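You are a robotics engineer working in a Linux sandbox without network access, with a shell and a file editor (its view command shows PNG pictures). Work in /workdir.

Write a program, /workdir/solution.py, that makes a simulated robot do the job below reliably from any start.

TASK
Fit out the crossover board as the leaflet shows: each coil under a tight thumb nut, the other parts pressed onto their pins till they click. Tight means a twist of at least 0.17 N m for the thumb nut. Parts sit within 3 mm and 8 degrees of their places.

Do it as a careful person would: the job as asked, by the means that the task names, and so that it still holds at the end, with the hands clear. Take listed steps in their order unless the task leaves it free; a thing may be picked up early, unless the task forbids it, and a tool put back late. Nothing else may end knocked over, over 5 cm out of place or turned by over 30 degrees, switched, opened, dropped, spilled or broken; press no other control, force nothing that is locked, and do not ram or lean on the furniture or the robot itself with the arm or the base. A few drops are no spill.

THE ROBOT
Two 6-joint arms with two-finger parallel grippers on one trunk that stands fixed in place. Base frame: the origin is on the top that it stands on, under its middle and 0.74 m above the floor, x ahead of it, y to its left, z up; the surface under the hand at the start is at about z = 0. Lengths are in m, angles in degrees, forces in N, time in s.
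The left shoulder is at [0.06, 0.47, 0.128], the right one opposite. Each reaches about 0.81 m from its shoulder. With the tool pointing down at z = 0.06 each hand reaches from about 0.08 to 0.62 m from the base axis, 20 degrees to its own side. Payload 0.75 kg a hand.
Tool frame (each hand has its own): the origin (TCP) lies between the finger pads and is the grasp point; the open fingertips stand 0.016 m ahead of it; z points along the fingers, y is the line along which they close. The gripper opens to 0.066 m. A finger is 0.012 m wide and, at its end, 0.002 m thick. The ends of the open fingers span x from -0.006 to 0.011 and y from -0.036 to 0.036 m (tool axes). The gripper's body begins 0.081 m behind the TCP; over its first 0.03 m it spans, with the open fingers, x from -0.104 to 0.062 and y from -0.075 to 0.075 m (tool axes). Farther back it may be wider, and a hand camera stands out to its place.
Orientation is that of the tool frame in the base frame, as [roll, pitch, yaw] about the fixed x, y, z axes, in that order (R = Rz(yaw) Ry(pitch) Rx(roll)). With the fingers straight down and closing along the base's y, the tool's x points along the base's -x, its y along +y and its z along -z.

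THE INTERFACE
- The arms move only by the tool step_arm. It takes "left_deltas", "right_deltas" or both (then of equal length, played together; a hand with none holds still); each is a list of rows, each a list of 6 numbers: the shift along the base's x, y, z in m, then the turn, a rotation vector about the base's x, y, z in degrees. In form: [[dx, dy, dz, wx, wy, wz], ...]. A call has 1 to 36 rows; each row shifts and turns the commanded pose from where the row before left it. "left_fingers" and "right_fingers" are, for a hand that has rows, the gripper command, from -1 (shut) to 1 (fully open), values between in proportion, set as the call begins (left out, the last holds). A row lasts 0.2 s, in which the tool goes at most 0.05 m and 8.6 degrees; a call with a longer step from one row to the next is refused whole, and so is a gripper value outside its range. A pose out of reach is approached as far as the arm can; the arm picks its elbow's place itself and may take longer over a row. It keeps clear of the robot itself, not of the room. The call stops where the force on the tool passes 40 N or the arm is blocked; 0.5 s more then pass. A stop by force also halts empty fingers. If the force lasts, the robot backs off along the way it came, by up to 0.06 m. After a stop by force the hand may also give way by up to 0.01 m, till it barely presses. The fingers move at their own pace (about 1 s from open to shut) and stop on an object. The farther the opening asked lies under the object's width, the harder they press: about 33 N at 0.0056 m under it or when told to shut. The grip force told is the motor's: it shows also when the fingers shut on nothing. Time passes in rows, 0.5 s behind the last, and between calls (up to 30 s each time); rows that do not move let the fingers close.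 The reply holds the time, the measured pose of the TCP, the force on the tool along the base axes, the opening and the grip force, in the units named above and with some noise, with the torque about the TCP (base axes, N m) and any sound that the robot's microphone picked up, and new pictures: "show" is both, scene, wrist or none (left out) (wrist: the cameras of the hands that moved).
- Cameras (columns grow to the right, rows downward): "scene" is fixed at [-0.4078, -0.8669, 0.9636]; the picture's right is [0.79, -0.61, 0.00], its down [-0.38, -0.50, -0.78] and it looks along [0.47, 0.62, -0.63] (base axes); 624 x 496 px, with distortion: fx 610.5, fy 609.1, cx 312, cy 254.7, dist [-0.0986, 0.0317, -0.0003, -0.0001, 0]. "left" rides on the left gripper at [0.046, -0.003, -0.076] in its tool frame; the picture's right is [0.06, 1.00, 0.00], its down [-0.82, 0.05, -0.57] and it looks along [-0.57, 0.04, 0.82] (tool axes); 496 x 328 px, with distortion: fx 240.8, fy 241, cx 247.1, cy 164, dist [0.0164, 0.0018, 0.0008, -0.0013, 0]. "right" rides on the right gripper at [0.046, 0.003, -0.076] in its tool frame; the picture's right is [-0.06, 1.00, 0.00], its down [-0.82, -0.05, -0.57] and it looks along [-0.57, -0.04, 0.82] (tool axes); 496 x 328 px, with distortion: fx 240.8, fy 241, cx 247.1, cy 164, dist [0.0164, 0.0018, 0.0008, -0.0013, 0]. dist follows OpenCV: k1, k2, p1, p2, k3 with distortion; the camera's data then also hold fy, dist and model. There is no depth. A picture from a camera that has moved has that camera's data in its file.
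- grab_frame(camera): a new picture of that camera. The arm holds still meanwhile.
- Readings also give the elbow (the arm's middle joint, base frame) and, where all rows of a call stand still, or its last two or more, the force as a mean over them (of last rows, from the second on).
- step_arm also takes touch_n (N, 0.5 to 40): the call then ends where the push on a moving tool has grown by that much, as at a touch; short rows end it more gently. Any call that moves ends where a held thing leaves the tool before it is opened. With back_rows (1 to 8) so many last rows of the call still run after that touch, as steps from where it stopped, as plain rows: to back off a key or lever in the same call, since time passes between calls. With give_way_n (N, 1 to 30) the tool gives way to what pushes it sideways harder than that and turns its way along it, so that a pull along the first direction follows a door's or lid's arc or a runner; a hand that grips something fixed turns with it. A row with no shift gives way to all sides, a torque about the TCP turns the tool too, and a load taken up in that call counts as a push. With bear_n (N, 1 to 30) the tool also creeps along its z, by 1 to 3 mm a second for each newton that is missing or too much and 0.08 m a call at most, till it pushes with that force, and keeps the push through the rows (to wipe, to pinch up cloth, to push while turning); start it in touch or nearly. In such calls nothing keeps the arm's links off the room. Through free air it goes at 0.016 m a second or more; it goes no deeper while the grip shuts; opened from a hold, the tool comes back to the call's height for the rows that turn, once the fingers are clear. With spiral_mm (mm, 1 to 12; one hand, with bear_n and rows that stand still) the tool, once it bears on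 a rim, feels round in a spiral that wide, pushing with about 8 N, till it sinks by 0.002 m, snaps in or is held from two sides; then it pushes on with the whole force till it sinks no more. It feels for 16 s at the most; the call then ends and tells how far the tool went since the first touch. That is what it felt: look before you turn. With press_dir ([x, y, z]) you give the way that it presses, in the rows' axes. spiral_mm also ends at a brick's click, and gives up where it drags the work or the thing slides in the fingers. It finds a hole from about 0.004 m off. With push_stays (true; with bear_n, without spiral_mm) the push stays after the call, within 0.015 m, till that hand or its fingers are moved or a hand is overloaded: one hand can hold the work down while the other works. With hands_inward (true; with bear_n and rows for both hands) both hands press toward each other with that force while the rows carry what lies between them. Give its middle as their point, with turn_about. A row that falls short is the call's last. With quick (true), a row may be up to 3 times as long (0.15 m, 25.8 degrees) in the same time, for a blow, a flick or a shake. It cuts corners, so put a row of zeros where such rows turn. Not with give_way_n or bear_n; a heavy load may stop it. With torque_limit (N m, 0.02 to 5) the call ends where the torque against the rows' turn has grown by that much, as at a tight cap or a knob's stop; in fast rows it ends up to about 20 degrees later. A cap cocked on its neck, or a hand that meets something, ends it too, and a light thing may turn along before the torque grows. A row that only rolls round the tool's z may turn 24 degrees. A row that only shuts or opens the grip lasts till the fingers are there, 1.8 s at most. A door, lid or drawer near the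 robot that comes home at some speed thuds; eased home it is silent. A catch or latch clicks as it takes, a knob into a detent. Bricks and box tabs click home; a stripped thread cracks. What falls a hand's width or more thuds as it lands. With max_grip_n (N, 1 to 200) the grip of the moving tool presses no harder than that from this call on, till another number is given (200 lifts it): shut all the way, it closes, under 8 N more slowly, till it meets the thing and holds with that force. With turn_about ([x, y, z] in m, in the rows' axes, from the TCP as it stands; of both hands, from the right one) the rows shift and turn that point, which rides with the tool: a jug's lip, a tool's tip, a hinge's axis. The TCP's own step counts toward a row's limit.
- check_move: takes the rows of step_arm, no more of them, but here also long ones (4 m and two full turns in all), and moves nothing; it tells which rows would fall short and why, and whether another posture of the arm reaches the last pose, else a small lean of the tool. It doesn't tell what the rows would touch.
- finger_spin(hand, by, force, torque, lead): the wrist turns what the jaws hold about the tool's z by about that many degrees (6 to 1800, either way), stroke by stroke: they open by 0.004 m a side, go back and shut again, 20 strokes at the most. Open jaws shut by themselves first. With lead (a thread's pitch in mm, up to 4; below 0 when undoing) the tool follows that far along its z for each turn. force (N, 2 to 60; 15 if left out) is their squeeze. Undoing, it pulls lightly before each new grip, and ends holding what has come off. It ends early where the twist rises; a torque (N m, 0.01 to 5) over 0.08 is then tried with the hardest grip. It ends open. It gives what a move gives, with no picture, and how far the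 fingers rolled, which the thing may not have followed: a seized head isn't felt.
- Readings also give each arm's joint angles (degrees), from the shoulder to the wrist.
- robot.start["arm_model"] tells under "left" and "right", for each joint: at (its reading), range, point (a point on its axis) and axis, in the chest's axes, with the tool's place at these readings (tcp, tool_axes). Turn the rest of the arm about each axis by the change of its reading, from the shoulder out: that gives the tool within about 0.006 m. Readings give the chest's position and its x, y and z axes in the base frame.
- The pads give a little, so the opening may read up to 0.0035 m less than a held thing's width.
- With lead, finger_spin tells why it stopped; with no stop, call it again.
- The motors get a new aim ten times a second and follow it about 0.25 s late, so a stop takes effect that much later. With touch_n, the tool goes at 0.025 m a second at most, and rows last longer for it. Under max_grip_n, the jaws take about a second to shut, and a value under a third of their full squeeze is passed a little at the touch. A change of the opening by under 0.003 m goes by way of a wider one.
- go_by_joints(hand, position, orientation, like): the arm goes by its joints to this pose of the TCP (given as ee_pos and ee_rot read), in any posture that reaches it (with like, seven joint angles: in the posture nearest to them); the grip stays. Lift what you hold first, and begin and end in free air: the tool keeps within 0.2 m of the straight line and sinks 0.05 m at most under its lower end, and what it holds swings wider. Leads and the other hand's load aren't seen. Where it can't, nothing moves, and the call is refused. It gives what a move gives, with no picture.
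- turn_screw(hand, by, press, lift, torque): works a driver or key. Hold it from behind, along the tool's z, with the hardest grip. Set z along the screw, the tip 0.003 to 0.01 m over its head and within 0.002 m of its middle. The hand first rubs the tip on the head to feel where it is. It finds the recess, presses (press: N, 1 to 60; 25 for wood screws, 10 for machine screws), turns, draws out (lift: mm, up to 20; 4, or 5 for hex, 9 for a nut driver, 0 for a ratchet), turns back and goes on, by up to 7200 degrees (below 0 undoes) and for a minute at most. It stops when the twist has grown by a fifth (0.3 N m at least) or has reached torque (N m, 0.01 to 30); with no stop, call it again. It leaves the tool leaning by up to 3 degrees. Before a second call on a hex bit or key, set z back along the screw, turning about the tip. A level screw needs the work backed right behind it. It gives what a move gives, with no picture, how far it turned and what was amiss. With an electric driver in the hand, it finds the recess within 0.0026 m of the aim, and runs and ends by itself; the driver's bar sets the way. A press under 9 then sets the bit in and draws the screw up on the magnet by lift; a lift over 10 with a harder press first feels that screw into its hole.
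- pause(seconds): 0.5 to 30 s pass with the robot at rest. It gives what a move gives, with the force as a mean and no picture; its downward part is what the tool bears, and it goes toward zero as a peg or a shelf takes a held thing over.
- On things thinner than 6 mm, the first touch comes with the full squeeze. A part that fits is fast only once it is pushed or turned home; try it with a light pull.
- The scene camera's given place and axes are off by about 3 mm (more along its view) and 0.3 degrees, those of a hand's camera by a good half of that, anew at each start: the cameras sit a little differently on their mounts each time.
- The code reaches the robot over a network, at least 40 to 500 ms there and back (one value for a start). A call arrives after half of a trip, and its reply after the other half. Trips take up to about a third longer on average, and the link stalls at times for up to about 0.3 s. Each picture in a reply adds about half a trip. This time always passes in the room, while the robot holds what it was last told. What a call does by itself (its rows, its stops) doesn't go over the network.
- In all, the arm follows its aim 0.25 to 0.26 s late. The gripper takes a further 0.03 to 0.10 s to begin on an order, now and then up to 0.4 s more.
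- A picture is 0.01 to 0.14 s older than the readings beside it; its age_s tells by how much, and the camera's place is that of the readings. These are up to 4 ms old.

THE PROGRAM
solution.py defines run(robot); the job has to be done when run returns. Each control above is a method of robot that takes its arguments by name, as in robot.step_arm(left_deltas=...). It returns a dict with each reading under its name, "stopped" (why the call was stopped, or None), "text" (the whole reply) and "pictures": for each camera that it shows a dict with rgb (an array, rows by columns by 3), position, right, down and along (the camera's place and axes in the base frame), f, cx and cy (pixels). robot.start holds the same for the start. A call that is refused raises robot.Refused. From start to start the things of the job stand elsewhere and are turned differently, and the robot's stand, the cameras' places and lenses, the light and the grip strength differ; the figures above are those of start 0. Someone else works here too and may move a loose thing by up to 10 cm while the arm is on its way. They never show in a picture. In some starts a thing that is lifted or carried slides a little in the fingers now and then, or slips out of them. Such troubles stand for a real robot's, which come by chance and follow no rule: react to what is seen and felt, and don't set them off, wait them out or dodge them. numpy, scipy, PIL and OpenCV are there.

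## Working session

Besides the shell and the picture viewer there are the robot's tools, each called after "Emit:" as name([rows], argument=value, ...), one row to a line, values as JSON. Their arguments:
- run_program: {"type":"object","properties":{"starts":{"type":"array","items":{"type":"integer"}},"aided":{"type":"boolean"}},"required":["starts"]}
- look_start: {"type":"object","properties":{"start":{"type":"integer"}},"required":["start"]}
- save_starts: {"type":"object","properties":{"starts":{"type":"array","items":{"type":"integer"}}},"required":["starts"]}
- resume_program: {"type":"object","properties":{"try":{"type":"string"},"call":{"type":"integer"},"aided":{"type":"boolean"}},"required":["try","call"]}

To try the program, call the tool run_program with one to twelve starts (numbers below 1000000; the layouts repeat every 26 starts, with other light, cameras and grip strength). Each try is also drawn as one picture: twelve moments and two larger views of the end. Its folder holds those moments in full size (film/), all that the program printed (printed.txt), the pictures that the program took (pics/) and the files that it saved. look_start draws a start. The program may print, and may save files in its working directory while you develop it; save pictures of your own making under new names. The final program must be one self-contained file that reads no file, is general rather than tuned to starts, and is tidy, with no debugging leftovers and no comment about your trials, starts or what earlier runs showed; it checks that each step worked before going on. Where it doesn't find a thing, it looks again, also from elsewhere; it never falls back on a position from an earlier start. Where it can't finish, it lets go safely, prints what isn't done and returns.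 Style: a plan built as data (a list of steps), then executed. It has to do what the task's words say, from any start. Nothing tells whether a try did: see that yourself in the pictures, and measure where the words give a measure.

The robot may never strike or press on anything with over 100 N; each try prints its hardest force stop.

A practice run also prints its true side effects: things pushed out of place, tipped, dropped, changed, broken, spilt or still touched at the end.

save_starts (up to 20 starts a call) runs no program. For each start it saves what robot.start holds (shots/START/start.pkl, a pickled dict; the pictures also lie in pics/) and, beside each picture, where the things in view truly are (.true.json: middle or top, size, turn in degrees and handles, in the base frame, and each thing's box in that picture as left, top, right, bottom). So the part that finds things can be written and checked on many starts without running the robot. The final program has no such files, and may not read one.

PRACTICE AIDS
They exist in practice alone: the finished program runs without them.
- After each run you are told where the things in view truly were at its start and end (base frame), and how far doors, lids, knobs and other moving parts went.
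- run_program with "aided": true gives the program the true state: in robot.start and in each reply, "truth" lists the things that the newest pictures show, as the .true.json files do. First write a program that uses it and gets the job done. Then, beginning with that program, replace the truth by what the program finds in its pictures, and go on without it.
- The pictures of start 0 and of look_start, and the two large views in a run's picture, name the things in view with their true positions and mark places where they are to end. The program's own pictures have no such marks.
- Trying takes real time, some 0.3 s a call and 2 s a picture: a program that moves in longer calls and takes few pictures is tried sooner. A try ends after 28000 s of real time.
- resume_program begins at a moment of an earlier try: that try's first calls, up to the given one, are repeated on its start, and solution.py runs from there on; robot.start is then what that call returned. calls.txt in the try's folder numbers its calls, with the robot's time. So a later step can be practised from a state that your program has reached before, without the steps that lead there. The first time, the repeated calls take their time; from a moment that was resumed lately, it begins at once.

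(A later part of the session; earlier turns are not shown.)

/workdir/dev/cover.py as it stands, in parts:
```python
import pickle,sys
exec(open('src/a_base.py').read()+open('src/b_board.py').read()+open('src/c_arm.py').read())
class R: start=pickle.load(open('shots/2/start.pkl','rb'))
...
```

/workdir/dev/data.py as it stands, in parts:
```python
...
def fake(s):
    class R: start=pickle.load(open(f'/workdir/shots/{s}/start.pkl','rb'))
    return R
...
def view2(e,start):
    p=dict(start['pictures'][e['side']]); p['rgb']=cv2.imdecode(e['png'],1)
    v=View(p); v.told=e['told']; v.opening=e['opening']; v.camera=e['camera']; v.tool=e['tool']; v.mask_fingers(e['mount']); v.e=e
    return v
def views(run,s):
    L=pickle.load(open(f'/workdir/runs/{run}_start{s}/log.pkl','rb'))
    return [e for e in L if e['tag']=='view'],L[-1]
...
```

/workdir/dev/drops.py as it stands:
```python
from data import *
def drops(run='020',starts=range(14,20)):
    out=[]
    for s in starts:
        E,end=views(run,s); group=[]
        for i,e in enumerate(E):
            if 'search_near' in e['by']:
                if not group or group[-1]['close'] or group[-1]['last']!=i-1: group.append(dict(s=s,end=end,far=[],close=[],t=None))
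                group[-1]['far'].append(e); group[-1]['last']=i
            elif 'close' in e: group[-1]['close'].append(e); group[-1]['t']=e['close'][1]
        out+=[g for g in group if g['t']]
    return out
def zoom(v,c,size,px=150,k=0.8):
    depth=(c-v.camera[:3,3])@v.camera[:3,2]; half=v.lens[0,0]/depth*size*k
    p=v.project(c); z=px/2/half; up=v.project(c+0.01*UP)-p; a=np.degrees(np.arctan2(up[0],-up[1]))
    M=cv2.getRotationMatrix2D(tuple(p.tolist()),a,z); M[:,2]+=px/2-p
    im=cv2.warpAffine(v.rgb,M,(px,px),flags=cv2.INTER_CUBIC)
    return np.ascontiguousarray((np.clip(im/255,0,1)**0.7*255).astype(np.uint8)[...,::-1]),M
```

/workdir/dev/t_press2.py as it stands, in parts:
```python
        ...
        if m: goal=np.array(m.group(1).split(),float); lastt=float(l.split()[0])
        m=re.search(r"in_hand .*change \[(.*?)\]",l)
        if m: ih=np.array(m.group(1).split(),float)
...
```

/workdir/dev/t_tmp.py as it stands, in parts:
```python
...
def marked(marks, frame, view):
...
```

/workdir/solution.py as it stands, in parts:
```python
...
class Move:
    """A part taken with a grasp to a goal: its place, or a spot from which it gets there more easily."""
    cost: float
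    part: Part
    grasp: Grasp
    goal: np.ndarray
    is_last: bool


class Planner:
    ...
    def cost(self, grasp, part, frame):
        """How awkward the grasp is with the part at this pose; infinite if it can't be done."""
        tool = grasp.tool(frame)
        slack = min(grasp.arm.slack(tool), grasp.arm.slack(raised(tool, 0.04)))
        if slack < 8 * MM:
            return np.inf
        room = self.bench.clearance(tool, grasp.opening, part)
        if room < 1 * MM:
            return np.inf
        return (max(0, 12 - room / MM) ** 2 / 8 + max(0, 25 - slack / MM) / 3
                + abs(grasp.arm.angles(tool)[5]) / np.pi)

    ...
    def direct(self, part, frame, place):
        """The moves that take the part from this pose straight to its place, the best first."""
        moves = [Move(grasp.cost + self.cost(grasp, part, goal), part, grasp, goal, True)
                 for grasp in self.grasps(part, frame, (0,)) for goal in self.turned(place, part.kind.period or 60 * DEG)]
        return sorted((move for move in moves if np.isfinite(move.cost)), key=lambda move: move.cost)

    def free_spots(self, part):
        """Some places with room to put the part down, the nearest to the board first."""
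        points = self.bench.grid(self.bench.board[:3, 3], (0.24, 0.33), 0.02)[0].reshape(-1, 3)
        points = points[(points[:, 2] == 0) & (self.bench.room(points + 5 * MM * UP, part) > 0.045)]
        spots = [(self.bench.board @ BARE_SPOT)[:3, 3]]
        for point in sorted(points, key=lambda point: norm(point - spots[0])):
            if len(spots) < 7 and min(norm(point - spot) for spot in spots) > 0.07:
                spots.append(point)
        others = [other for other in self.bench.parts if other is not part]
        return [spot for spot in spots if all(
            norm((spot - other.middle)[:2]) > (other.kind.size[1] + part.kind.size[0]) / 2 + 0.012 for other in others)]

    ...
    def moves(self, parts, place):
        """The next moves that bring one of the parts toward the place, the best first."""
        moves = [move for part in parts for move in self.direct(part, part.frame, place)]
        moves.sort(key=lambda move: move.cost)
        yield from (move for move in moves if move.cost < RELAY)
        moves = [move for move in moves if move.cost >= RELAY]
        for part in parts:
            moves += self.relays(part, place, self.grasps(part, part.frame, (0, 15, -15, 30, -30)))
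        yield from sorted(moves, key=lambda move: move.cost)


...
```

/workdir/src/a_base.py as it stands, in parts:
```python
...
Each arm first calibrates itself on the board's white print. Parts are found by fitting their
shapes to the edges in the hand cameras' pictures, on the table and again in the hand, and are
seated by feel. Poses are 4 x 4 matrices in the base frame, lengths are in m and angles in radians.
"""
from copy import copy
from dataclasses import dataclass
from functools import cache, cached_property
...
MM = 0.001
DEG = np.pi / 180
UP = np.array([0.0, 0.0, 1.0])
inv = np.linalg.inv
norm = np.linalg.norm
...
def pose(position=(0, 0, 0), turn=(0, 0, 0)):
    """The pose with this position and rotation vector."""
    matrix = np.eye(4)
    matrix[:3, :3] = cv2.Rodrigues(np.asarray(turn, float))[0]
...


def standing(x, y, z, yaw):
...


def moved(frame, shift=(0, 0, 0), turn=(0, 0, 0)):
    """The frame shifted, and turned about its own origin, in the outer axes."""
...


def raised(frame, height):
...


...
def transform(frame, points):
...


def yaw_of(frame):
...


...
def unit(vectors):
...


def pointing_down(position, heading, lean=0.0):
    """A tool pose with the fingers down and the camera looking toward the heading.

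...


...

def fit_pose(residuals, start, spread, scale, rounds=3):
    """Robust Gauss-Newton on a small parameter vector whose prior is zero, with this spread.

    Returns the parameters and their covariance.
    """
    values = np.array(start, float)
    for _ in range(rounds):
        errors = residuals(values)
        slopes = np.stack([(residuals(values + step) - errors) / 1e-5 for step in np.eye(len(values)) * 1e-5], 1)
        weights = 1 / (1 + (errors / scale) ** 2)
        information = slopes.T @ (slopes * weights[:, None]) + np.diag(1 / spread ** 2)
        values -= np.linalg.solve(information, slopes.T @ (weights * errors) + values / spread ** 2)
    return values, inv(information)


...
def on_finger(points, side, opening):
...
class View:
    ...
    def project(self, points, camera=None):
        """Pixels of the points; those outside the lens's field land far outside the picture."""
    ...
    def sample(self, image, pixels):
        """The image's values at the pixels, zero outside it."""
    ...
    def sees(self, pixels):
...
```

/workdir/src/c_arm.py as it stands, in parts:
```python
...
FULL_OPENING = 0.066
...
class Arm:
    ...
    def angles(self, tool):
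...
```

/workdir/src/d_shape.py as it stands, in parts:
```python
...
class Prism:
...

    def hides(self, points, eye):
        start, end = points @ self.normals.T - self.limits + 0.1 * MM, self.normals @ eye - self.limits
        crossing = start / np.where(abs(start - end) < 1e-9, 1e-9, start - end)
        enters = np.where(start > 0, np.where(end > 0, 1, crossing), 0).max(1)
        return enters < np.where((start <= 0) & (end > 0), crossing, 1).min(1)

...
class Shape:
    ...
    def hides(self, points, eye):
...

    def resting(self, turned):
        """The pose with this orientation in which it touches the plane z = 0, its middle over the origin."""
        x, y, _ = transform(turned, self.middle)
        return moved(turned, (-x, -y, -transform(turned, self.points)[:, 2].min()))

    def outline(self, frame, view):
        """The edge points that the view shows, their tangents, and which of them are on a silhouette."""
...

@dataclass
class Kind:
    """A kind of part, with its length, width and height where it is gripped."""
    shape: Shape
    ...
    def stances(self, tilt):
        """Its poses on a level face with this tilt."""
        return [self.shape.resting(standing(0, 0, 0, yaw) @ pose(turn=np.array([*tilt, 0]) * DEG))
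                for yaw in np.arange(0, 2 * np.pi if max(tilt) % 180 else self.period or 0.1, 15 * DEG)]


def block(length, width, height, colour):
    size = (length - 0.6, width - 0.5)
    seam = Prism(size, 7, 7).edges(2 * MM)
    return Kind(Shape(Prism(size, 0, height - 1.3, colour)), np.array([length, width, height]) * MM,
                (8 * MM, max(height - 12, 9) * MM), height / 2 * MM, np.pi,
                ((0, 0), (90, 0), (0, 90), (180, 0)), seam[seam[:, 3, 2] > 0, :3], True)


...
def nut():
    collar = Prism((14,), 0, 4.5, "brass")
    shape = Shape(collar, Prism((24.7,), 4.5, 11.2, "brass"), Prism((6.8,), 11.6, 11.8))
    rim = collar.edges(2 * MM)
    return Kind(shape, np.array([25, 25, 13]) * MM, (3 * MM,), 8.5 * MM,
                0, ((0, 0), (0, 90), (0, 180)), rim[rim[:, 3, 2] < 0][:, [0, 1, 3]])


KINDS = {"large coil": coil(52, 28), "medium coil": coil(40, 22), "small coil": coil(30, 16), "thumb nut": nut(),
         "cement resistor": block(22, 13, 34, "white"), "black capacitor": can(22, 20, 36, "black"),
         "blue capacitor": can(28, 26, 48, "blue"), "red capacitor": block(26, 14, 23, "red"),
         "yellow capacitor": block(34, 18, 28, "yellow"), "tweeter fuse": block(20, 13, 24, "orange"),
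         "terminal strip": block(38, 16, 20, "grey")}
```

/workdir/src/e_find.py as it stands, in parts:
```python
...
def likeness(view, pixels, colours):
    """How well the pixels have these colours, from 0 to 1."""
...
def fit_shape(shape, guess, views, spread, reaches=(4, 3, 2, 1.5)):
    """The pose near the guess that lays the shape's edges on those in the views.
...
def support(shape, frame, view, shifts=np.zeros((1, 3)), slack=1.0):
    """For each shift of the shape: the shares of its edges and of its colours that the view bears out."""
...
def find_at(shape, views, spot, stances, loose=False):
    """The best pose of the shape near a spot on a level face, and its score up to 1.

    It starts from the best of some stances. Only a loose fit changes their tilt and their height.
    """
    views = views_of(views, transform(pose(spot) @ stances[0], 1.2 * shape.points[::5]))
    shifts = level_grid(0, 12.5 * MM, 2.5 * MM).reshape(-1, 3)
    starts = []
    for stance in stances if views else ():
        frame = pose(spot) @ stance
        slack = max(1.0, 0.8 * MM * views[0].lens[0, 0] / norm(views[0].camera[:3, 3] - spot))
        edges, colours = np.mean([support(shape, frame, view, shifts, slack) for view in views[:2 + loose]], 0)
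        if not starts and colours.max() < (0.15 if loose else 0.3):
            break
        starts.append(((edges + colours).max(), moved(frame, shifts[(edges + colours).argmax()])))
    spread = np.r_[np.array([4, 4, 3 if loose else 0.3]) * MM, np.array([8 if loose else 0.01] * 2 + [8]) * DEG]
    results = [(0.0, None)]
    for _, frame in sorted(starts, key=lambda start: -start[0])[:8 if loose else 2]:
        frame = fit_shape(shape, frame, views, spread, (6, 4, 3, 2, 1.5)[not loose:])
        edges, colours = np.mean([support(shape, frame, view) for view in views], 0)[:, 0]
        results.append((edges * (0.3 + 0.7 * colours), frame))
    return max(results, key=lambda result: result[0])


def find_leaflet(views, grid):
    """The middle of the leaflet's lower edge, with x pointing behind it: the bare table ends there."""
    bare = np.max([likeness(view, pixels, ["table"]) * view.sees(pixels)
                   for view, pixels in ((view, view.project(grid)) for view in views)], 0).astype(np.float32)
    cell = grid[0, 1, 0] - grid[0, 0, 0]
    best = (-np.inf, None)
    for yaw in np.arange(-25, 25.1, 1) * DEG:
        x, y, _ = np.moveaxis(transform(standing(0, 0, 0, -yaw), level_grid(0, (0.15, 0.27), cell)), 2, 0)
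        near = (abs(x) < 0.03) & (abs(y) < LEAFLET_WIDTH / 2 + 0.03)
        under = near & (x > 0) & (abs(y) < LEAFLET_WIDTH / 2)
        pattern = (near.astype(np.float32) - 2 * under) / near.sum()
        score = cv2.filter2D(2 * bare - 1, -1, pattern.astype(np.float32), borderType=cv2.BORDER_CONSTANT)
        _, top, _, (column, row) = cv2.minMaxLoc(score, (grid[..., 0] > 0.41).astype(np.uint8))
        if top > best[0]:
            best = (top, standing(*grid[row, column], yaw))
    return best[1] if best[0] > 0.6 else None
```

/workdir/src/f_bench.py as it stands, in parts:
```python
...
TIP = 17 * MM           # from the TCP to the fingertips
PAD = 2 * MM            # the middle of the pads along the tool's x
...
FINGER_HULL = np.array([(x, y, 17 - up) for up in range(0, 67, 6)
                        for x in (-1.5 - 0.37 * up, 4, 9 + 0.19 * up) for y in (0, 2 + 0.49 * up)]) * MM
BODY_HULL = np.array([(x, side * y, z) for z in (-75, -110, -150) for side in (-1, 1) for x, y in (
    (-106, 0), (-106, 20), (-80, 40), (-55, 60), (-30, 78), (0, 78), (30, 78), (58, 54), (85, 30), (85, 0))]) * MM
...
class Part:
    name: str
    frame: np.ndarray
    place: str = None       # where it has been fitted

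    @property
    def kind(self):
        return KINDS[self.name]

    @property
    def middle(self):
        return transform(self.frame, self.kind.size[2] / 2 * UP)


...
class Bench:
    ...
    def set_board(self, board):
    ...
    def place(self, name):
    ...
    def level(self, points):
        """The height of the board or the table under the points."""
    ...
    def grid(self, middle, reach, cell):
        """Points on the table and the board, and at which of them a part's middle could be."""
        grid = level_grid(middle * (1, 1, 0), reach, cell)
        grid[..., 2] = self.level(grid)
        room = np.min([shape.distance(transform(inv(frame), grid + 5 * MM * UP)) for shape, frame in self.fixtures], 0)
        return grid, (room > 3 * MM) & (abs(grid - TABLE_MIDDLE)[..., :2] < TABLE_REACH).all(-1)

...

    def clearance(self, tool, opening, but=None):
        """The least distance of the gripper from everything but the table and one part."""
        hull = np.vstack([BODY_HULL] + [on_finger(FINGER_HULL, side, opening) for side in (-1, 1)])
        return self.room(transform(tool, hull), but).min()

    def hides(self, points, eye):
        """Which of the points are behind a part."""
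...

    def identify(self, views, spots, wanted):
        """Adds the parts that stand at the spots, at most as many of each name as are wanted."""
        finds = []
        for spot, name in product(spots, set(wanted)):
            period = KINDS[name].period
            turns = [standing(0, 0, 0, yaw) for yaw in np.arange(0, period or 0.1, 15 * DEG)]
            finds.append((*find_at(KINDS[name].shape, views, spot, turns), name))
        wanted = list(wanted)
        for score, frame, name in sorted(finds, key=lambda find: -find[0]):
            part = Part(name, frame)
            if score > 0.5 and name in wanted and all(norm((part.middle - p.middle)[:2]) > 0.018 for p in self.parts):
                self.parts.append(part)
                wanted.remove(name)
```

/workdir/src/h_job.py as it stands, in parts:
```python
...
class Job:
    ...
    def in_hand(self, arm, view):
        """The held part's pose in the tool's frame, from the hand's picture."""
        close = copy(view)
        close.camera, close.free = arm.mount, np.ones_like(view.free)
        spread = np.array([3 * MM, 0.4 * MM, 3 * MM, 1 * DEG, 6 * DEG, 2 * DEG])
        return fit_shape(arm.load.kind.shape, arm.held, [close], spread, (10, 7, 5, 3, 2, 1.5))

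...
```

```bash
cd /workdir/runs; for d in 019_start* 020_start{8,9,10,11,12,13}; do echo $d $(grep in_hand $d/out.txt | sed 's/.*change//' | tr -d '[]' | awk '{printf "(%.0f,%.0f,%.0f) ", $1,$3,$5}'); done; grep -h -i -E "slid|slip|left the" 0*/out.txt 0*/printed.txt 2>/dev/null | grep -v slide_on | cut -c1-260 | head -20
```

```text
019_start0 (-4,3,-4) (-5,3,-6) (-5,3,-9) (-3,1,-9) (-6,6,-10) (-6,6,-8) (-5,6,-5) (-5,4,-10) (1,-2,0) (2,-4,-0) (4,-3,4) (-1,1,0) (0,0,2) (-0,1,2) (-0,1,0) (0,-0,0) (-3,1,-1) (0,-0,4) (-1,-0,-6) (2,-1,-0) (0,-0,2) (1,-3,-0) (-2,-2,-14) (-1,-4,-12) (-2,-2,-8) (0,-2,3) (0,-1,2)
019_start1 (-2,1,-2) (-4,4,-6) (-4,4,-7) (-1,2,-1) (-5,6,-9) (-6,6,-10) (-5,3,-7) (2,-2,1) (2,-1,2) (-1,1,-1) (-1,0,-0) (-0,-3,5) (0,-4,3) (-1,0,-0) (0,-3,6) (-0,1,10) (-1,-0,-0) (-0,-3,5) (-2,-2,1) (-2,1,-1) (2,-3,7) (-0,-0,-1) (-1,0,-0) (-0,-6,-1) (1,-1,0) (2,-2,2) (1,-2,3) (1,-5,1) (1,-3,4) (-2,-2,0) (0,-2,-8) (-3,-3,-14) (2,-2,3)
019_start2 (-2,2,-4) (-3,2,-4) (-3,3,-5) (-4,4,-8) (-1,0,-2) (-5,8,-6) (-4,6,-8) (-4,6,-6) (-4,6,-4) (0,-3,1) (0,-0,2) (-2,1,-2) (-1,1,-1) (-0,-0,1) (0,-1,-0) (1,-0,-0) (3,-1,6) (0,-1,1) (0,-2,1) (1,-3,-0) (2,-4,5) (2,-7,-0) (2,-3,4) (2,-2,1) (1,-2,3)
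019_start3 (-3,2,-4) (-3,2,-5) (-4,2,-9) (-1,1,-1) (-5,6,-7) (-6,7,-7) (0,-2,1) (1,-4,0) (-2,-0,-1) (-2,1,-1) (0,0,2) (-6,4,-8) (-2,2,-2) (-1,0,-1) (-0,0,-0) (-1,2,2) (0,-1,2) (1,-2,4) (1,-1,0) (1,-3,1) (2,-2,4) (0,-3,3) (0,-2,2)
019_start4 (-3,1,-4) (-4,4,-5) (-1,0,-1) (-3,3,-6) (-5,5,-6) (-5,4,-8) (0,-0,1) (0,-0,1) (1,-3,1) (-0,-0,-0) (-2,0,-2) (-2,1,-1) (-2,1,-1) (1,-6,0) (-2,3,2) (-1,2,3) (-0,-1,2) (1,-2,4) (0,-1,4) (-0,-2,1) (0,-2,4) (0,-2,3) (1,-2,2) (2,-2,4) (1,-2,-0) (1,-2,3) (-1,-2,2) (0,-2,5) (-1,-1,4) (-2,-4,-14) (3,-8,-5) (-3,-2,-6) (-3,-2,-8) (3,-5,-2) (-3,-3,-14) (-3,-4,-15) (0,-2,-7) (-3,-3,-15) (-3,-4,-15) (-3,-2,-5) (-3,-3,-14)
019_start5 (-4,2,-4) (-6,2,-14) (-4,2,-9) (-3,1,-10) (-6,6,-7) (-5,6,-7) (-5,6,-4) (-5,7,-7) (2,-2,0) (-1,-5,-5) (1,-2,0) (-2,1,-1) (-1,-1,-0) (0,-0,2) (0,-2,2) (1,-3,0) (3,-7,-0) (1,-3,4) (1,-3,2)
019_start6 (-3,2,-4) (-3,2,-5) (-3,2,-9) (-6,7,-9) (-4,4,-8) (-6,8,-8) (-0,-1,1) (1,-2,3) (-2,1,-2) (-1,1,-1) (1,-5,3) (-1,-2,0) (-3,2,-2) (1,0,4) (-1,-0,-1) (-0,0,-0) (-2,2,1) (0,0,4) (0,-1,2) (2,-2,4) (0,0,3)
019_start7 (-2,3,-2) (-3,2,-6) (-4,2,-8) (-2,1,-1) (-6,6,-8) (-5,7,-7) (-4,5,-6) (-6,5,-8) (2,-1,0) (1,-4,1) (-1,0,-0) (-1,2,-1) (0,0,2) (-1,-2,-6) (-1,1,-1) (0,-3,6) (-2,2,-0) (0,0,0) (2,1,4) (2,-2,3) (-0,-0,3) (-0,-1,2) (-1,-1,2) (-1,-6,-15) (0,-2,3) (1,-2,5) (0,-3,2)
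020_start8 (2,-2,2) (1,0,2) (-1,0,-0) (-0,0,0) (-1,-1,-0) (-1,-0,0) (-0,0,2) (1,-1,3) (0,-0,2) (2,-3,2) (1,-2,3) (-2,-1,-13) (-1,2,-1) (-5,5,-6)
020_start9 (1,1,2) (2,-2,1) (-1,1,-0) (-1,0,-0) (-1,-0,-0) (-2,1,0) (-0,-2,-0) (-1,1,3) (2,-2,2) (-0,-0,1) (2,-2,4) (1,-2,3)
020_start10 (1,-2,1) (2,-3,0) (-1,1,0) (-2,0,-1) (-0,-2,-0) (-1,-0,-0) (-0,0,2) (0,-1,2) (0,-2,-0) (2,-6,3) (1,-3,3) (0,-0,1) (-1,-4,-13) (-3,2,-4) (-6,6,-8)
020_start11 (2,-3,1) (0,-2,1) (1,-4,0) (-1,1,-0) (0,-1,-0) (0,1,2) (1,-1,2) (0,-0,1) (1,-2,2) (-0,0,1) (1,-2,2)
020_start12 (1,-5,0) (1,-2,-1) (-1,1,-0) (-1,1,0) (-0,0,1) (-2,1,-0) (0,-0,-0) (0,-0,1) (-0,-1,2) (1,-2,2) (2,-1,2) (2,-8,4) (1,-2,3) (5,0,12) (-3,1,-5) (-3,2,-4)
020_start13 (1,-1,1) (2,-3,1) (-0,2,-0) (-2,2,-1) (0,0,-0) (-0,-1,-0) (0,-0,1) (1,-1,2) (2,-2,1) (3,-6,1) (1,-3,3) (0,-2,3)
 194.5     92. l 13   [433.3 170.8 109. ] t [-0.6  0.8] h-46.3 F 13.7 -9.8 0.6 Tz 0.01 w0.0 17.3 row 8 (left hand): the held thing left the tool; the commanded pose is now  
 194.5    ! hover stopped in row 8 (left hand): the held thing left the tool; the commanded pose is now the measured one
 194.5   ! screw_on stopped in row 8 (left hand): the held thing left the tool; the commanded pose is now the measured one
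 194.5  ! do stopped in row 8 (left hand): the held thing left the tool; the commanded pose is now the measured one
<run_path>.Setback: stopped in row 8 (left hand): the held thing left the tool; the commanded pose is now the measured one
 301.0      129. l 8   [209.3 214.9  51.3] t [0.1 0.2] h-58.5 F 1.1 -2.0 1.2 Tz 0.0 w0.0 21.0 row 8 (left hand): the held thing left the tool; the commanded pose is now  
 301.0     ! grip stopped in row 8 (left hand): the held thing left the tool; the commanded pose is now the measured one
 301.0    ! fetch stopped in row 8 (left hand): the held thing left the tool; the commanded pose is now the measured one
 823.4     328. r 10   [361.2 -34.7  98.4] t [-0.5 -0.4] h69.8 F -4.3 -4.3 -5.7 Tz 0.0 w0.0 25.4 row 8 (right hand): the held thing left the tool; the commanded pose is now 
 823.4    ! hover stopped in row 8 (right hand): the held thing left the tool; the commanded pose is now the measured one
 950.1  365. l 8   [326.9 428.8 119.2] t [0.3 0. ] h-12.7 F -0.2 0.0 -2.5 Tz -0.03 w0.0 19.6 row 8 (left hand): the held thing left the tool; the commanded pose is now  
 950.1  SETBACK stopped in row 8 (left hand): the held thing left the tool; the commanded pose is now the measured one
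<run_path>.Setback: stopped in row 8 (left hand): the held thing left the tool; the commanded pose is now the measured one
[0.4755, 0.2352, 0.0408] 0.0 stopped in row 2 (left hand): the held thing left the tool; the commanded pose is now the measured one []
small coil for L3: stopped in row 8 (left hand): the held thing left the tool; the commanded pose is now the measured one
thumb nut for L3: stopped in row 8 (right hand): the held thing left the tool; the commanded pose is now the measured one
```

```bash
cd /workdir; cp -r src /tmp/src_before_fallen; python3 - <<'E'
def sub(p, old, new, count=1):
    s=open(p).read(); assert old in s, (p, old); open(p,'w').write(s.replace(old,new,count))
def between(p, a, b, new):
    s=open(p).read(); i=s.index(a); j=s.index(b,i) if b else len(s); open(p,'w').write(s[:i]+new+s[j:])

# base
sub('src/a_base.py','from copy import copy\n','')
sub('src/a_base.py','''shapes to the edges in the hand cameras' pictures, on the table and again in the hand, and are
seated by feel. Poses are''','''shapes to the edges in the hand cameras' pictures, and are seated by feel. One that falls is looked
for, stood up again and brought back. Poses are''')
sub('src/a_base.py','''def fit_pose(''','''def lean_of(tool):
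    return np.arctan2(-tool[2, 0], -tool[2, 2])


def levelled(frame):
    """The frame, tilted by the least that makes one of its axes vertical."""
    axis = frame[:3, abs(frame[2, :3]).argmax()]
    normal = np.cross(axis * np.sign(axis[2]), UP)
    return moved(frame, turn=unit(normal) * np.arcsin(norm(normal)))


def tumbles(frame):
    """The quarter turns from upright: 0, 1 on its side, or 2 upside down."""
    return round(np.arccos(np.clip(frame[2, 2], -1, 1)) / (90 * DEG))


def fit_pose(''')

# shapes
sub('src/d_shape.py','''        return [self.shape.resting(standing(0, 0, 0, yaw) @ pose(turn=np.array([*tilt, 0]) * DEG))
                for yaw in np.arange(0, 2 * np.pi if max(tilt) % 180 else self.period or 0.1, 15 * DEG)]''',
'''        period = 2 * np.pi if max(tilt) % 180 and not self.is_box else self.period
        return [self.shape.resting(standing(0, 0, 0, yaw) @ pose(turn=np.array([*tilt, 0]) * DEG))
                for yaw in np.arange(0, period or 0.1, 15 * DEG)]''')
sub('src/d_shape.py','((0, 0), (90, 0), (0, 90), (180, 0)), seam','((0, 0), (90, 0), (0, 90)), seam')
sub('src/d_shape.py','0, ((0, 0), (0, 90), (0, 180)), rim','0, ((0, 0), (0, 90)), rim')
sub('src/d_shape.py','''    def resting(self, turned):''','''    def heights(self, frame):
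        """The heights of its lowest and its highest point."""
        heights = transform(frame, self.points)[:, 2]
        return heights.min(), heights.max()

    def resting(self, turned):''')
sub('src/d_shape.py','-transform(turned, self.points)[:, 2].min()))','-self.heights(turned)[0]))')

# finder
sub('src/e_find.py','[:8 if loose else 2]','[:2 + loose]')
sub('src/e_find.py','''def find_leaflet(''','''def marked(kind, frame, view):
    """How much the view speaks for (above 0) or against the dark line at the part's lower end."""
    points, tangents, faces = np.moveaxis(kind.marks @ frame[:3, :3].T, 1, 0)
    points = points + frame[:3, 3]
    pixels, normals = view.normals(points, tangents)
    seen = view.sees(pixels) & ((faces * unit(view.camera[:3, 3] - points)).sum(1) > 0.7)
    across = view.sample(view.tints, pixels + np.arange(-4, 4.1, 0.5)[:, None, None] * normals)[..., 2]
    darkness = (np.minimum(across[:-8], across[8:]) - across[4:-4]).max(0)
    return ((np.clip(darkness / 0.04, 0, 1) - 0.3) * seen).mean()


def find_fallen(kind, views, spot):
    """The score and the pose of a part that may lie in any way near the spot, from close views."""
    shape = kind.shape
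    score, frame = max((find_at(shape, views, spot, kind.stances(tilt), True) for tilt in kind.rests),
                       key=lambda result: result[0])
    if frame is None:
        return score, frame
    if kind.marks is not None:
        flipped = frame @ pose(2 * shape.middle, (np.pi, 0, 0))
        if sum(marked(kind, flipped, view) - marked(kind, frame, view) for view in views) > 0:
            frame = fit_shape(shape, flipped, views, np.array([3 * MM] * 3 + [3 * DEG] * 3))
    if not kind.period:
        frame = frame @ pose(turn=(0, 0, np.arctan2(frame[2, 1], frame[2, 0])))
    if abs(frame[2, :3]).max() > np.cos(15 * DEG):
        frame = levelled(frame @ pose(shape.middle)) @ pose(-shape.middle)
    gap = shape.heights(frame)[0] - spot[2]
    return score, raised(frame, -gap * (gap < 4 * MM))


def find_leaflet(''')

# bench
between('src/f_bench.py','BODY_HULL = ','\n\n@dataclass','''BODY_RING = [(-105, 0), (-105, 20), (-80, 40), (-55, 60), (-30, 77), (0, 77), (30, 77), (58, 54), (62, 0)]
BODY_HULL = np.array([(x, side * y, z) for side in (-1, 1) for x, y, z in (
    *((x, y, z) for z in (-81, -110, -150) for x, y in BODY_RING),
    *((x, y, z) for y in (0, 24) for x, z in ((63, -64), (78, -83), (85, -110), (85, -150))),
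    *((x, y, z) for z in (-200, -240) for x, y in ((-50, 0), (0, 50), (50, 0))))]) * MM
''')
sub('src/f_bench.py','''    place: str = None       # where it has been fitted
''','''    is_sure: bool = True    # it is known which way up it is
    has_strayed: bool = False
    place: str = None       # where it has been fitted
''')
sub('src/f_bench.py','grid + 5 * MM * UP)) for shape','grid + 9 * MM * UP)) for shape')
between('src/f_bench.py','    def clearance(','    def hides(','''    def clearance(self, tool, opening, but=None):
        """The least distance of the gripper from everything but one part."""
        hull = transform(tool, np.vstack([BODY_HULL] + [on_finger(FINGER_HULL, side, opening) for side in (-1, 1)]))
        return min(self.room(hull, but).min(), 3 * hull[:, 2].min())

''')
between('src/f_bench.py','    def identify(',None,'''    def identify(self, views, spots, wanted, strays):
        """Adds the parts at the spots, at most as many of each name as are wanted. Strays may lie in any way."""
        finds = [(*find_at(KINDS[name].shape, views, spot, KINDS[name].stances(tilt)), name)
                 for spot, name in product(spots, set(wanted)) for tilt in KINDS[name].rests[:None if strays else 1]]
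        wanted = list(wanted)
        for score, frame, name in sorted(finds, key=lambda find: -find[0]):
            part = Part(name, frame, not strays, strays)
            if score > 0.5 and name in wanted and all(norm((part.middle - p.middle)[:2]) > 0.018 for p in self.parts):
                self.parts.append(part)
                wanted.remove(name)
''')
E
cat > src/g_plan.py <<'E'


# ---------------------------------------------------------------- choosing grasps

BARE_SPOT = pose((0, -62 * MM, 0))          # on the board, where both hands reach
RELAY = 9                                   # the cost of putting a part down on its way
TUMBLE = 40                                 # the cost of each quarter turn that it still needs then
LEANS = (0, 15, -15, 30, -30)
TIPPING_LEANS = (-40, -35, -45, 50, 55, 45)     # from each of these the hand can swing by a quarter turn


@dataclass(eq=False)
class Grasp:
    arm: Arm
    held: np.ndarray    # the part's pose in the tool's frame
    width: float
    cost: float = 0.0

    @property
    def opening(self):
        return min(self.width + 11 * MM, FULL_OPENING)

    @property
    def landing(self):
        """The part's orientation when it is put down as nearly upright as the hand can lean."""
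        leans = lean_of(inv(self.held)[:3, :3]) - np.array([0, 90, -90, 180, -180]) * DEG
        return pointing_down((0, 0, 0), 0, leans[abs(leans - 5 * DEG) < 53 * DEG][0]) @ self.held

    def tool(self, frame):
        return frame @ inv(self.held)


@dataclass
class Move:
    """A part taken with a grasp to a goal: its place, or a spot from which it gets there more easily."""
    cost: float
    part: Part
    grasp: Grasp
    goal: np.ndarray
    is_last: bool


def cheapest_first(options):
    return sorted((option for option in options if np.isfinite(option.cost)), key=lambda option: option.cost)


class Planner:
    def __init__(self, arms, bench):
        self.arms, self.bench = arms, bench
        self.failed = []    # tool poses at which a grip has failed

    def cost(self, grasp, part, frame):
        """How awkward the grasp is with the part at this pose; infinite if it can't be done."""
        tool = grasp.tool(frame)
        slack = min(grasp.arm.slack(tool), grasp.arm.slack(raised(tool, 0.04)))
        if slack < 8 * MM:
            return np.inf
        room = self.bench.clearance(tool, grasp.opening, part)
        if room < 1 * MM:
            return np.inf
        failures = sum(norm((tool - other)[:3, 3]) < 5 * MM and abs(tool[:3, 1] @ other[:3, 1]) > 0.9
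                       for other in self.failed)
        return (max(0, 12 - room / MM) ** 2 / 8 + max(0, 25 - slack / MM) / 3
                + abs(grasp.arm.angles(tool)[5]) / np.pi + 25 * failures)

    def grasps(self, part, frame, leans):
        """The ways to grip the part at this pose, the best first."""
        kind, grasps = part.kind, []
        rest = kind.shape.resting(levelled(frame))
        x, y, z = transform(rest, kind.waist * UP)
        heights = [height for height in (max(z - 7 * MM, 1.5 * MM), 8 * MM) if height < z + 2 * MM]
        along = rest[:3, int(abs(rest[2, 0]) > 0.7)]
        headings = np.arctan2(along[1], along[0]) + np.arange(0, 360, 90 if kind.period else 22.5) * DEG
        for arm, heading, lean, (rank, height) in product(
                self.arms, headings, leans, enumerate(heights if tumbles(rest) else kind.grips)):
            lowest_corner = np.interp(lean, (-40, 0, 40), (-1.5 * MM, PAD * bool(kind.period), 9 * MM))
            held = inv(pointing_down((x, y, height), heading, lean * DEG) @ pose((-lowest_corner, 0, -TIP))) @ rest
            if abs(held[1, 2]) < 0.1:
                lengthwise = kind.is_box and abs(held[1, 0]) > 0.7
                grasp = Grasp(arm, held, kind.size[int(not lengthwise)])
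                grasp.cost = (rank + 3 * lengthwise + abs(lean) / 5 + TUMBLE * tumbles(grasp.landing)
                              + self.cost(grasp, part, frame))
                grasps.append(grasp)
        return cheapest_first(grasps)

    def direct(self, part, frame, place):
        """The moves that take the part from this pose straight to its place, the best first."""
        goals = [place @ standing(0, 0, 0, yaw) for yaw in np.arange(0, 6.2, part.kind.period or 60 * DEG)]
        return cheapest_first(Move(grasp.cost + self.cost(grasp, part, goal), part, grasp, goal, True)
                              for grasp in self.grasps(part, frame, () if tumbles(frame) else (0,)) for goal in goals)

    def free_spots(self, part):
        """Some places with room to put the part down, the nearest to the board first."""
        points = self.bench.grid(self.bench.board[:3, 3], (0.24, 0.33), 0.02)[0].reshape(-1, 3)
        points = points[(points[:, 2] == 0) & (self.bench.room(points + 5 * MM * UP, part) > 0.045)]
        spots = [(self.bench.board @ BARE_SPOT)[:3, 3]]
        for point in sorted(points, key=lambda point: norm(point - spots[0])):
            if min(norm(point - spot) for spot in spots) > 0.07:
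                spots.append(point)
        others = [other for other in self.bench.parts if other is not part]
        return [spot for spot in spots if all(
            norm((spot - other.middle)[:2]) > (other.kind.size[1] + part.kind.size[0]) / 2 + 0.012 for other in others)]

    def put_downs(self, part, grasp, spot):
        """The moves that put the part down on the spot."""
        rest = part.kind.shape.resting(grasp.landing)
        goals = [standing(*spot, yaw_of(self.bench.board) + yaw) @ rest for yaw in np.arange(0, 360, 30) * DEG]
        return cheapest_first(Move(grasp.cost + self.cost(grasp, part, goal), part, grasp, goal, False) for goal in goals)

    def onward(self, part, frame, place):
        """The cost of the best move from this pose to the place or, for a fallen part, toward upright."""
        if not tumbles(frame):
            return min((move.cost for move in self.direct(part, frame, place)), default=np.inf)
        return min((grasp.cost % TUMBLE for grasp in self.grasps(part, frame, TIPPING_LEANS)
                    if tumbles(grasp.landing) < tumbles(frame)), default=np.inf)

    def relays(self, part, place):
        """The moves to free spots from which the part can go on."""
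        grasps = self.grasps(part, part.frame, LEANS + TIPPING_LEANS * bool(tumbles(part.frame)))
        moves = []
        for spot in self.free_spots(part):
            onward = {}
            for move in (move for grasp in grasps[:16] for move in self.put_downs(part, grasp, spot)):
                yaw = yaw_of(move.goal) % part.kind.period if part.kind.period else 0
                alike = tuple(np.round([*move.goal[:3, 2], yaw * (tumbles(move.goal) != 1)], 1))
                if alike not in onward:
                    onward[alike] = self.onward(part, move.goal, place)
                move.cost += RELAY + onward[alike] + 10 * norm(spot - place[:3, 3])
                moves.append(move)
            if sum(move.cost < grasps[0].cost + 4 * RELAY for move in moves) > 30:
                break
        return moves

    def moves(self, parts, place):
        """The next moves that bring one of the parts toward the place, the best first."""
        direct = cheapest_first(move for part in parts for move in self.direct(part, part.frame, place))
        yield from (move for move in direct if move.cost < RELAY)
        yield from cheapest_first([move for move in direct if move.cost >= RELAY]
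                                  + [move for part in parts for move in self.relays(part, place)])
E
cd dev; export OMP_NUM_THREADS=1
cat > t_fall.py <<'E'
from drops import *
G=drops(); out={}
for i in range(int(sys.argv[1]),len(G),2):
    g=G[i]; t=g['t']; kind=KINDS[t['name']]; V=[view2(e,g['end']['start']) for e in g['close']]
    job=Job(fake(g['s'])); job.bench.set_board(g['end']['B'])
    c=np.array(t['centre'])
    spot=c*(1,1,0); spot[2]=job.bench.level(spot)
    t0=time.time(); sc,f=find_fallen(kind,V,spot); t1=time.time()-t0
    if f is None: print(i,t['name'],'NONE',len(V)); continue
    alt=[find_at(kind.shape,V,spot,kind.stances(r),True)[0] for r in kind.rests]
    tilt=np.degrees(np.arccos(np.clip(f[2,2],-1,1))); m=transform(f,kind.size[2]/2*UP)
    print(i,t['name'],len(V),'%.2f tilt %.0f/%d'%(sc,tilt,t['tilt']),np.round((m-c)*1000),np.array(alt),'%.1fs'%t1,'BAD' if abs(tilt-t['tilt'])>10 else '',flush=True); out[i]=f
pickle.dump(out,open(f'/tmp/fall{sys.argv[1]}.pkl','wb'))
E
(python3 t_fall.py 0 > /tmp/f0.txt &  python3 t_fall.py 1 > /tmp/f1.txt; wait); cat /tmp/f0.txt /tmp/f1.txt | sort -k2,3 -s
```

```text
56 black capacitor 4 0.93 tilt 90/92 [4. 0. 0.] [0.48 0.93 0.41] 4.2s 
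27 black capacitor 4 0.73 tilt 90/92 [ 4. -3.  0.] [0.38 0.73 0.34] 4.7s 
4 blue capacitor 4 0.85 tilt 90/91 [-1. -1.  0.] [0.17 0.85 0.21] 4.4s 
12 blue capacitor 4 0.92 tilt 90/91 [ 4. -1.  0.] [0.2  0.92 0.16] 4.0s 
36 blue capacitor 4 0.94 tilt 180/180 [-5. -2. -0.] [0.52 0.24 0.94] 4.6s 
66 blue capacitor 4 0.95 tilt 90/91 [ 4. -1.  0.] [0.29 0.95 0.21] 3.9s 
31 blue capacitor 4 0.97 tilt 180/180 [ 1. -2. -0.] [0.5  0.2  0.97] 4.3s 
45 blue capacitor 4 0.86 tilt 90/91 [-3.  1.  0.] [0.3  0.86 0.21] 4.7s 
8 cement resistor 4 0.85 tilt 90/90 [-2. -1. -4.] [0.51 0.85 0.61] 1.9s 
30 cement resistor 2 0.97 tilt 0/0 [ 3. -5. -0.] [0.97 0.28 0.49] 1.8s 
46 cement resistor 4 0.87 tilt 0/0 [ 1.  2. -0.] [0.87 0.29 0.39] 2.9s 
5 cement resistor 4 0.81 tilt 90/90 [-2. -1. -1.] [0.43 0.81 0.57] 3.2s 
15 cement resistor 4 0.89 tilt 90/90 [ 3.  2. -1.] [0.41 0.89 0.7 ] 2.9s 
19 cement resistor 4 0.90 tilt 0/0 [2. 3. 0.] [0.9  0.22 0.33] 3.2s 
23 cement resistor 4 0.90 tilt 0/0 [ 1. -2.  0.] [0.9  0.29 0.4 ] 3.1s 
33 cement resistor 4 0.86 tilt 0/0 [-4.  0. -0.] [0.86 0.31 0.38] 3.1s 
43 cement resistor 4 0.86 tilt 0/0 [-5.  0.  0.] [0.86 0.31 0.39] 3.2s 
55 cement resistor 4 0.94 tilt 0/0 [-0.  4. -0.] [0.94 0.25 0.4 ] 2.8s 
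57 cement resistor 4 0.94 tilt 0/0 [ 5. -1.  0.] [0.94 0.31 0.4 ] 3.2s 
14 large coil 4 1.00 tilt 0/0 [-3.  0.  0.] [1.   0.23] 3.2s 
44 large coil 4 0.98 tilt 0/0 [-10.   3.   0.] [0.98 0.24] 3.6s 
3 large coil 4 0.98 tilt 0/0 [-2. -2. -0.] [0.98 0.22] 4.1s 
25 large coil 4 0.99 tilt 0/0 [ 6. -2.  0.] [0.99 0.  ] 0.6s 
49 large coil 4 0.62 tilt 0/0 [-2.  2. -0.] [0.62 0.14] 3.5s 
6 medium coil 4 0.98 tilt 0/0 [-1. -2.  0.] [0.98 0.24] 3.1s 
32 medium coil 4 1.00 tilt 0/0 [ 5. -6.  0.] [1.   0.25] 3.3s 
40 medium coil 4 0.98 tilt 0/0 [-8.  3. -0.] [0.98 0.24] 3.5s 
64 medium coil 4 1.00 tilt 0/0 [0. 0. 0.] [1.   0.23] 2.8s 
13 medium coil 4 0.99 tilt 0/0 [-4.  1. -0.] [0.99 0.24] 3.5s 
47 medium coil 4 0.98 tilt 0/0 [-2.  2. -0.] [0.98 0.23] 2.5s 
10 red capacitor 4 0.58 tilt 90/90 [-2.  1. -0.] [0.54 0.58 0.51] 2.9s 
28 red capacitor 4 0.97 tilt 0/0 [ 1. -3. -1.] [0.97 0.58 0.84] 2.9s 
38 red capacitor 4 1.00 tilt 0/0 [-3. -1. -1.] [1.   0.56 0.94] 3.2s 
52 red capacitor 4 0.95 tilt 0/0 [-2. -0. -1.] [0.95 0.59 0.9 ] 2.4s 
62 red capacitor 3 0.98 tilt 0/0 [ 5. -0. -1.] [0.98 0.64 0.89] 2.8s 
17 red capacitor 4 0.96 tilt 90/90 [ 4.  3. -0.] [0.67 0.96 0.62] 2.5s 
18 small coil 4 0.95 tilt 0/0 [-4.  2. -0.] [0.95 0.27] 2.7s 
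9 small coil 4 0.98 tilt 0/0 [-2. -1. -0.] [0.98 0.25] 1.9s 
39 small coil 4 0.99 tilt 0/0 [-12.   4.   0.] [0.99 0.  ] 0.5s 
61 small coil 4 0.98 tilt 0/0 [1. 0. 0.] [0.98 0.31] 2.5s 
20 terminal strip 3 0.79 tilt 0/0 [2. 5. 0.] [0.79 0.62 0.35] 2.8s 
24 terminal strip 4 0.84 tilt 0/0 [ 4. -3. -0.] [0.84 0.59 0.3 ] 3.2s 
48 terminal strip 4 0.79 tilt 0/0 [ 1.  4. -0.] [0.79 0.69 0.48] 2.7s 
54 terminal strip 4 0.88 tilt 0/0 [-0.  3.  0.] [0.88 0.69 0.39] 3.0s 
58 terminal strip 4 0.84 tilt 0/0 [3. 0. 0.] [0.84 0.69 0.31] 2.6s 
1 terminal strip 4 0.82 tilt 106/108 [-3. -1. -1.] [0.72 0.82 0.42] 3.3s 
11 terminal strip 4 0.59 tilt 16/90 [-3.  1.  4.] [0.59 0.59 0.4 ] 3.0s BAD
37 terminal strip 4 0.77 tilt 0/0 [-4.  2. -0.] [0.77 0.6  0.34] 2.9s 
41 terminal strip 4 0.82 tilt 0/0 [-4.  0.  0.] [0.82 0.65 0.36] 3.2s 
0 thumb nut 4 0.91 tilt 180/180 [-1. -2. -2.] [0.91 0.53] 2.8s 
2 thumb nut 2 0.99 tilt 180/180 [-2. -3. -2.] [0.99 0.69] 1.5s 
22 thumb nut 4 0.89 tilt 0/0 [ 0.  3. -1.] [0.89 0.55] 2.3s 
26 thumb nut 4 0.93 tilt 0/0 [ 7. -5. -0.] [0.93 0.56] 2.1s 
42 thumb nut 4 0.87 tilt 0/0 [-8.  2. -1.] [0.87 0.62] 2.0s 
50 thumb nut 2 1.00 tilt 180/180 [-2.  3. -2.] [1.   0.58] 1.4s 
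21 thumb nut 4 0.93 tilt 0/0 [-4.  3. -1.] [0.93 0.56] 2.3s 
29 thumb nut 4 0.94 tilt 0/0 [ 5. -5. -0.] [0.94 0.54] 2.7s 
35 thumb nut 4 0.94 tilt 0/0 [-11.   1.  -1.] [0.94 0.57] 2.5s 
53 thumb nut 4 0.91 tilt 180/180 [-3.  3. -2.] [0.91 0.47] 2.2s 
59 thumb nut 4 0.98 tilt 180/180 [ 2.  1. -2.] [0.98 0.61] 2.1s 
63 thumb nut 4 0.91 tilt 0/0 [ 0. -1. -1.] [0.91 0.58] 1.6s 
16 tweeter fuse 4 0.93 tilt 90/90 [ 2.  2. -1.] [0.65 0.93 0.7 ] 2.5s 
60 tweeter fuse 4 0.93 tilt 0/0 [4. 0. 0.] [0.93 0.47 0.79] 2.5s 
7 tweeter fuse 4 0.91 tilt 0/0 [-2. -2.  0.] [0.91 0.63 0.84] 1.8s 
34 yellow capacitor 4 0.97 tilt 0/0 [-5.  2.  0.] [0.97 0.58 0.78] 3.1s 
51 yellow capacitor 4 0.91 tilt 90/90 [-2.  3. -3.] [0.64 0.91 0.53] 3.3s 
65 yellow capacitor 4 0.98 tilt 0/0 [3. 1. 0.] [0.98 0.54 0.77] 3.0s 
```

```bash
cd /workdir/dev; export OMP_NUM_THREADS=1; cat > t_tmp.py <<'E'
from drops import *
G=drops(); rows=[]
for i,r in ((10,1),(11,1),(27,1),(49,0),(37,0)):
    g=G[i]; t=g['t']; kind=KINDS[t['name']]; V=[view2(e,g['end']['start']) for e in g['close']]
    job=Job(fake(g['s'])); job.bench.set_board(g['end']['B'])
    c=np.array(t['centre']); spot=c*(1,1,0); spot[2]=job.bench.level(spot)
    sc,f=find_at(kind.shape,V,spot,kind.stances(kind.rests[r]),True); row=[]
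    print(i,sc,[np.round(np.array(support(kind.shape,f,v))[:,0],2) for v in V])
    for v in V[:4]:
        im,M=zoom(v,transform(f,kind.shape.middle),kind.size.max(),px=250,k=0.75)
        pts,_,rim=kind.shape.outline(f,v)
        for q in v.project(transform(f,pts))@M[:,:2].T+M[:,2]: cv2.circle(im,tuple(np.round(q).astype(int).tolist()),1,(0,255,0),-1)
        sp,col=kind.shape.faces(f,v); px=v.project(transform(f,sp)); lk=likeness(v,px,col)
        for q,l in zip(px@M[:,:2].T+M[:,2],lk): cv2.circle(im,tuple(np.round(q).astype(int).tolist()),2,(255,255,0) if l>0.5 else (255,0,255),-1)
        if i<12: print('   tints',np.median(v.sample(v.tints,px),0))
        row+=[im]
    rows.append(np.hstack(row))
cv2.imwrite('/tmp/a.png',np.vstack(rows))
E
python3 t_tmp.py
```

```text
10 0.5845231356425961 [array([0.7 , 0.52]), array([0.77, 1.  ]), array([0.59, 0.89]), array([0.79, 0.56])]
   tints [ 1.33 -0.27 -0.83]
   tints [ 1.3  -0.21 -0.63]
   tints [ 0.68 -0.13 -0.29]
   tints [ 1.18 -0.24 -1.04]
11 0.5853242586791713 [array([0.79, 0.74]), array([0.8, 1. ]), array([0.74, 0.33]), array([0.72, 0.59])]
   tints [ 0.08 -0.07 -0.48]
   tints [ 0.11 -0.09 -0.17]
   tints [ 0.05 -0.05 -1.05]
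   tints [ 0.08 -0.06 -0.52]
27 0.7296335000407698 [array([0.91, 0.77]), array([0.95, 0.45]), array([0.93, 0.7 ]), array([0.89, 0.9 ])]
49 0.6197311114386723 [array([0.99, 1.  ]), array([0.99, 1.  ]), array([1., 1.]), array([0.02, 0.  ])]
37 0.7708686974248423 [array([0.84, 1.  ]), array([0.79, 1.  ]), array([0.78, 0.76]), array([0.8, 1. ])]
```

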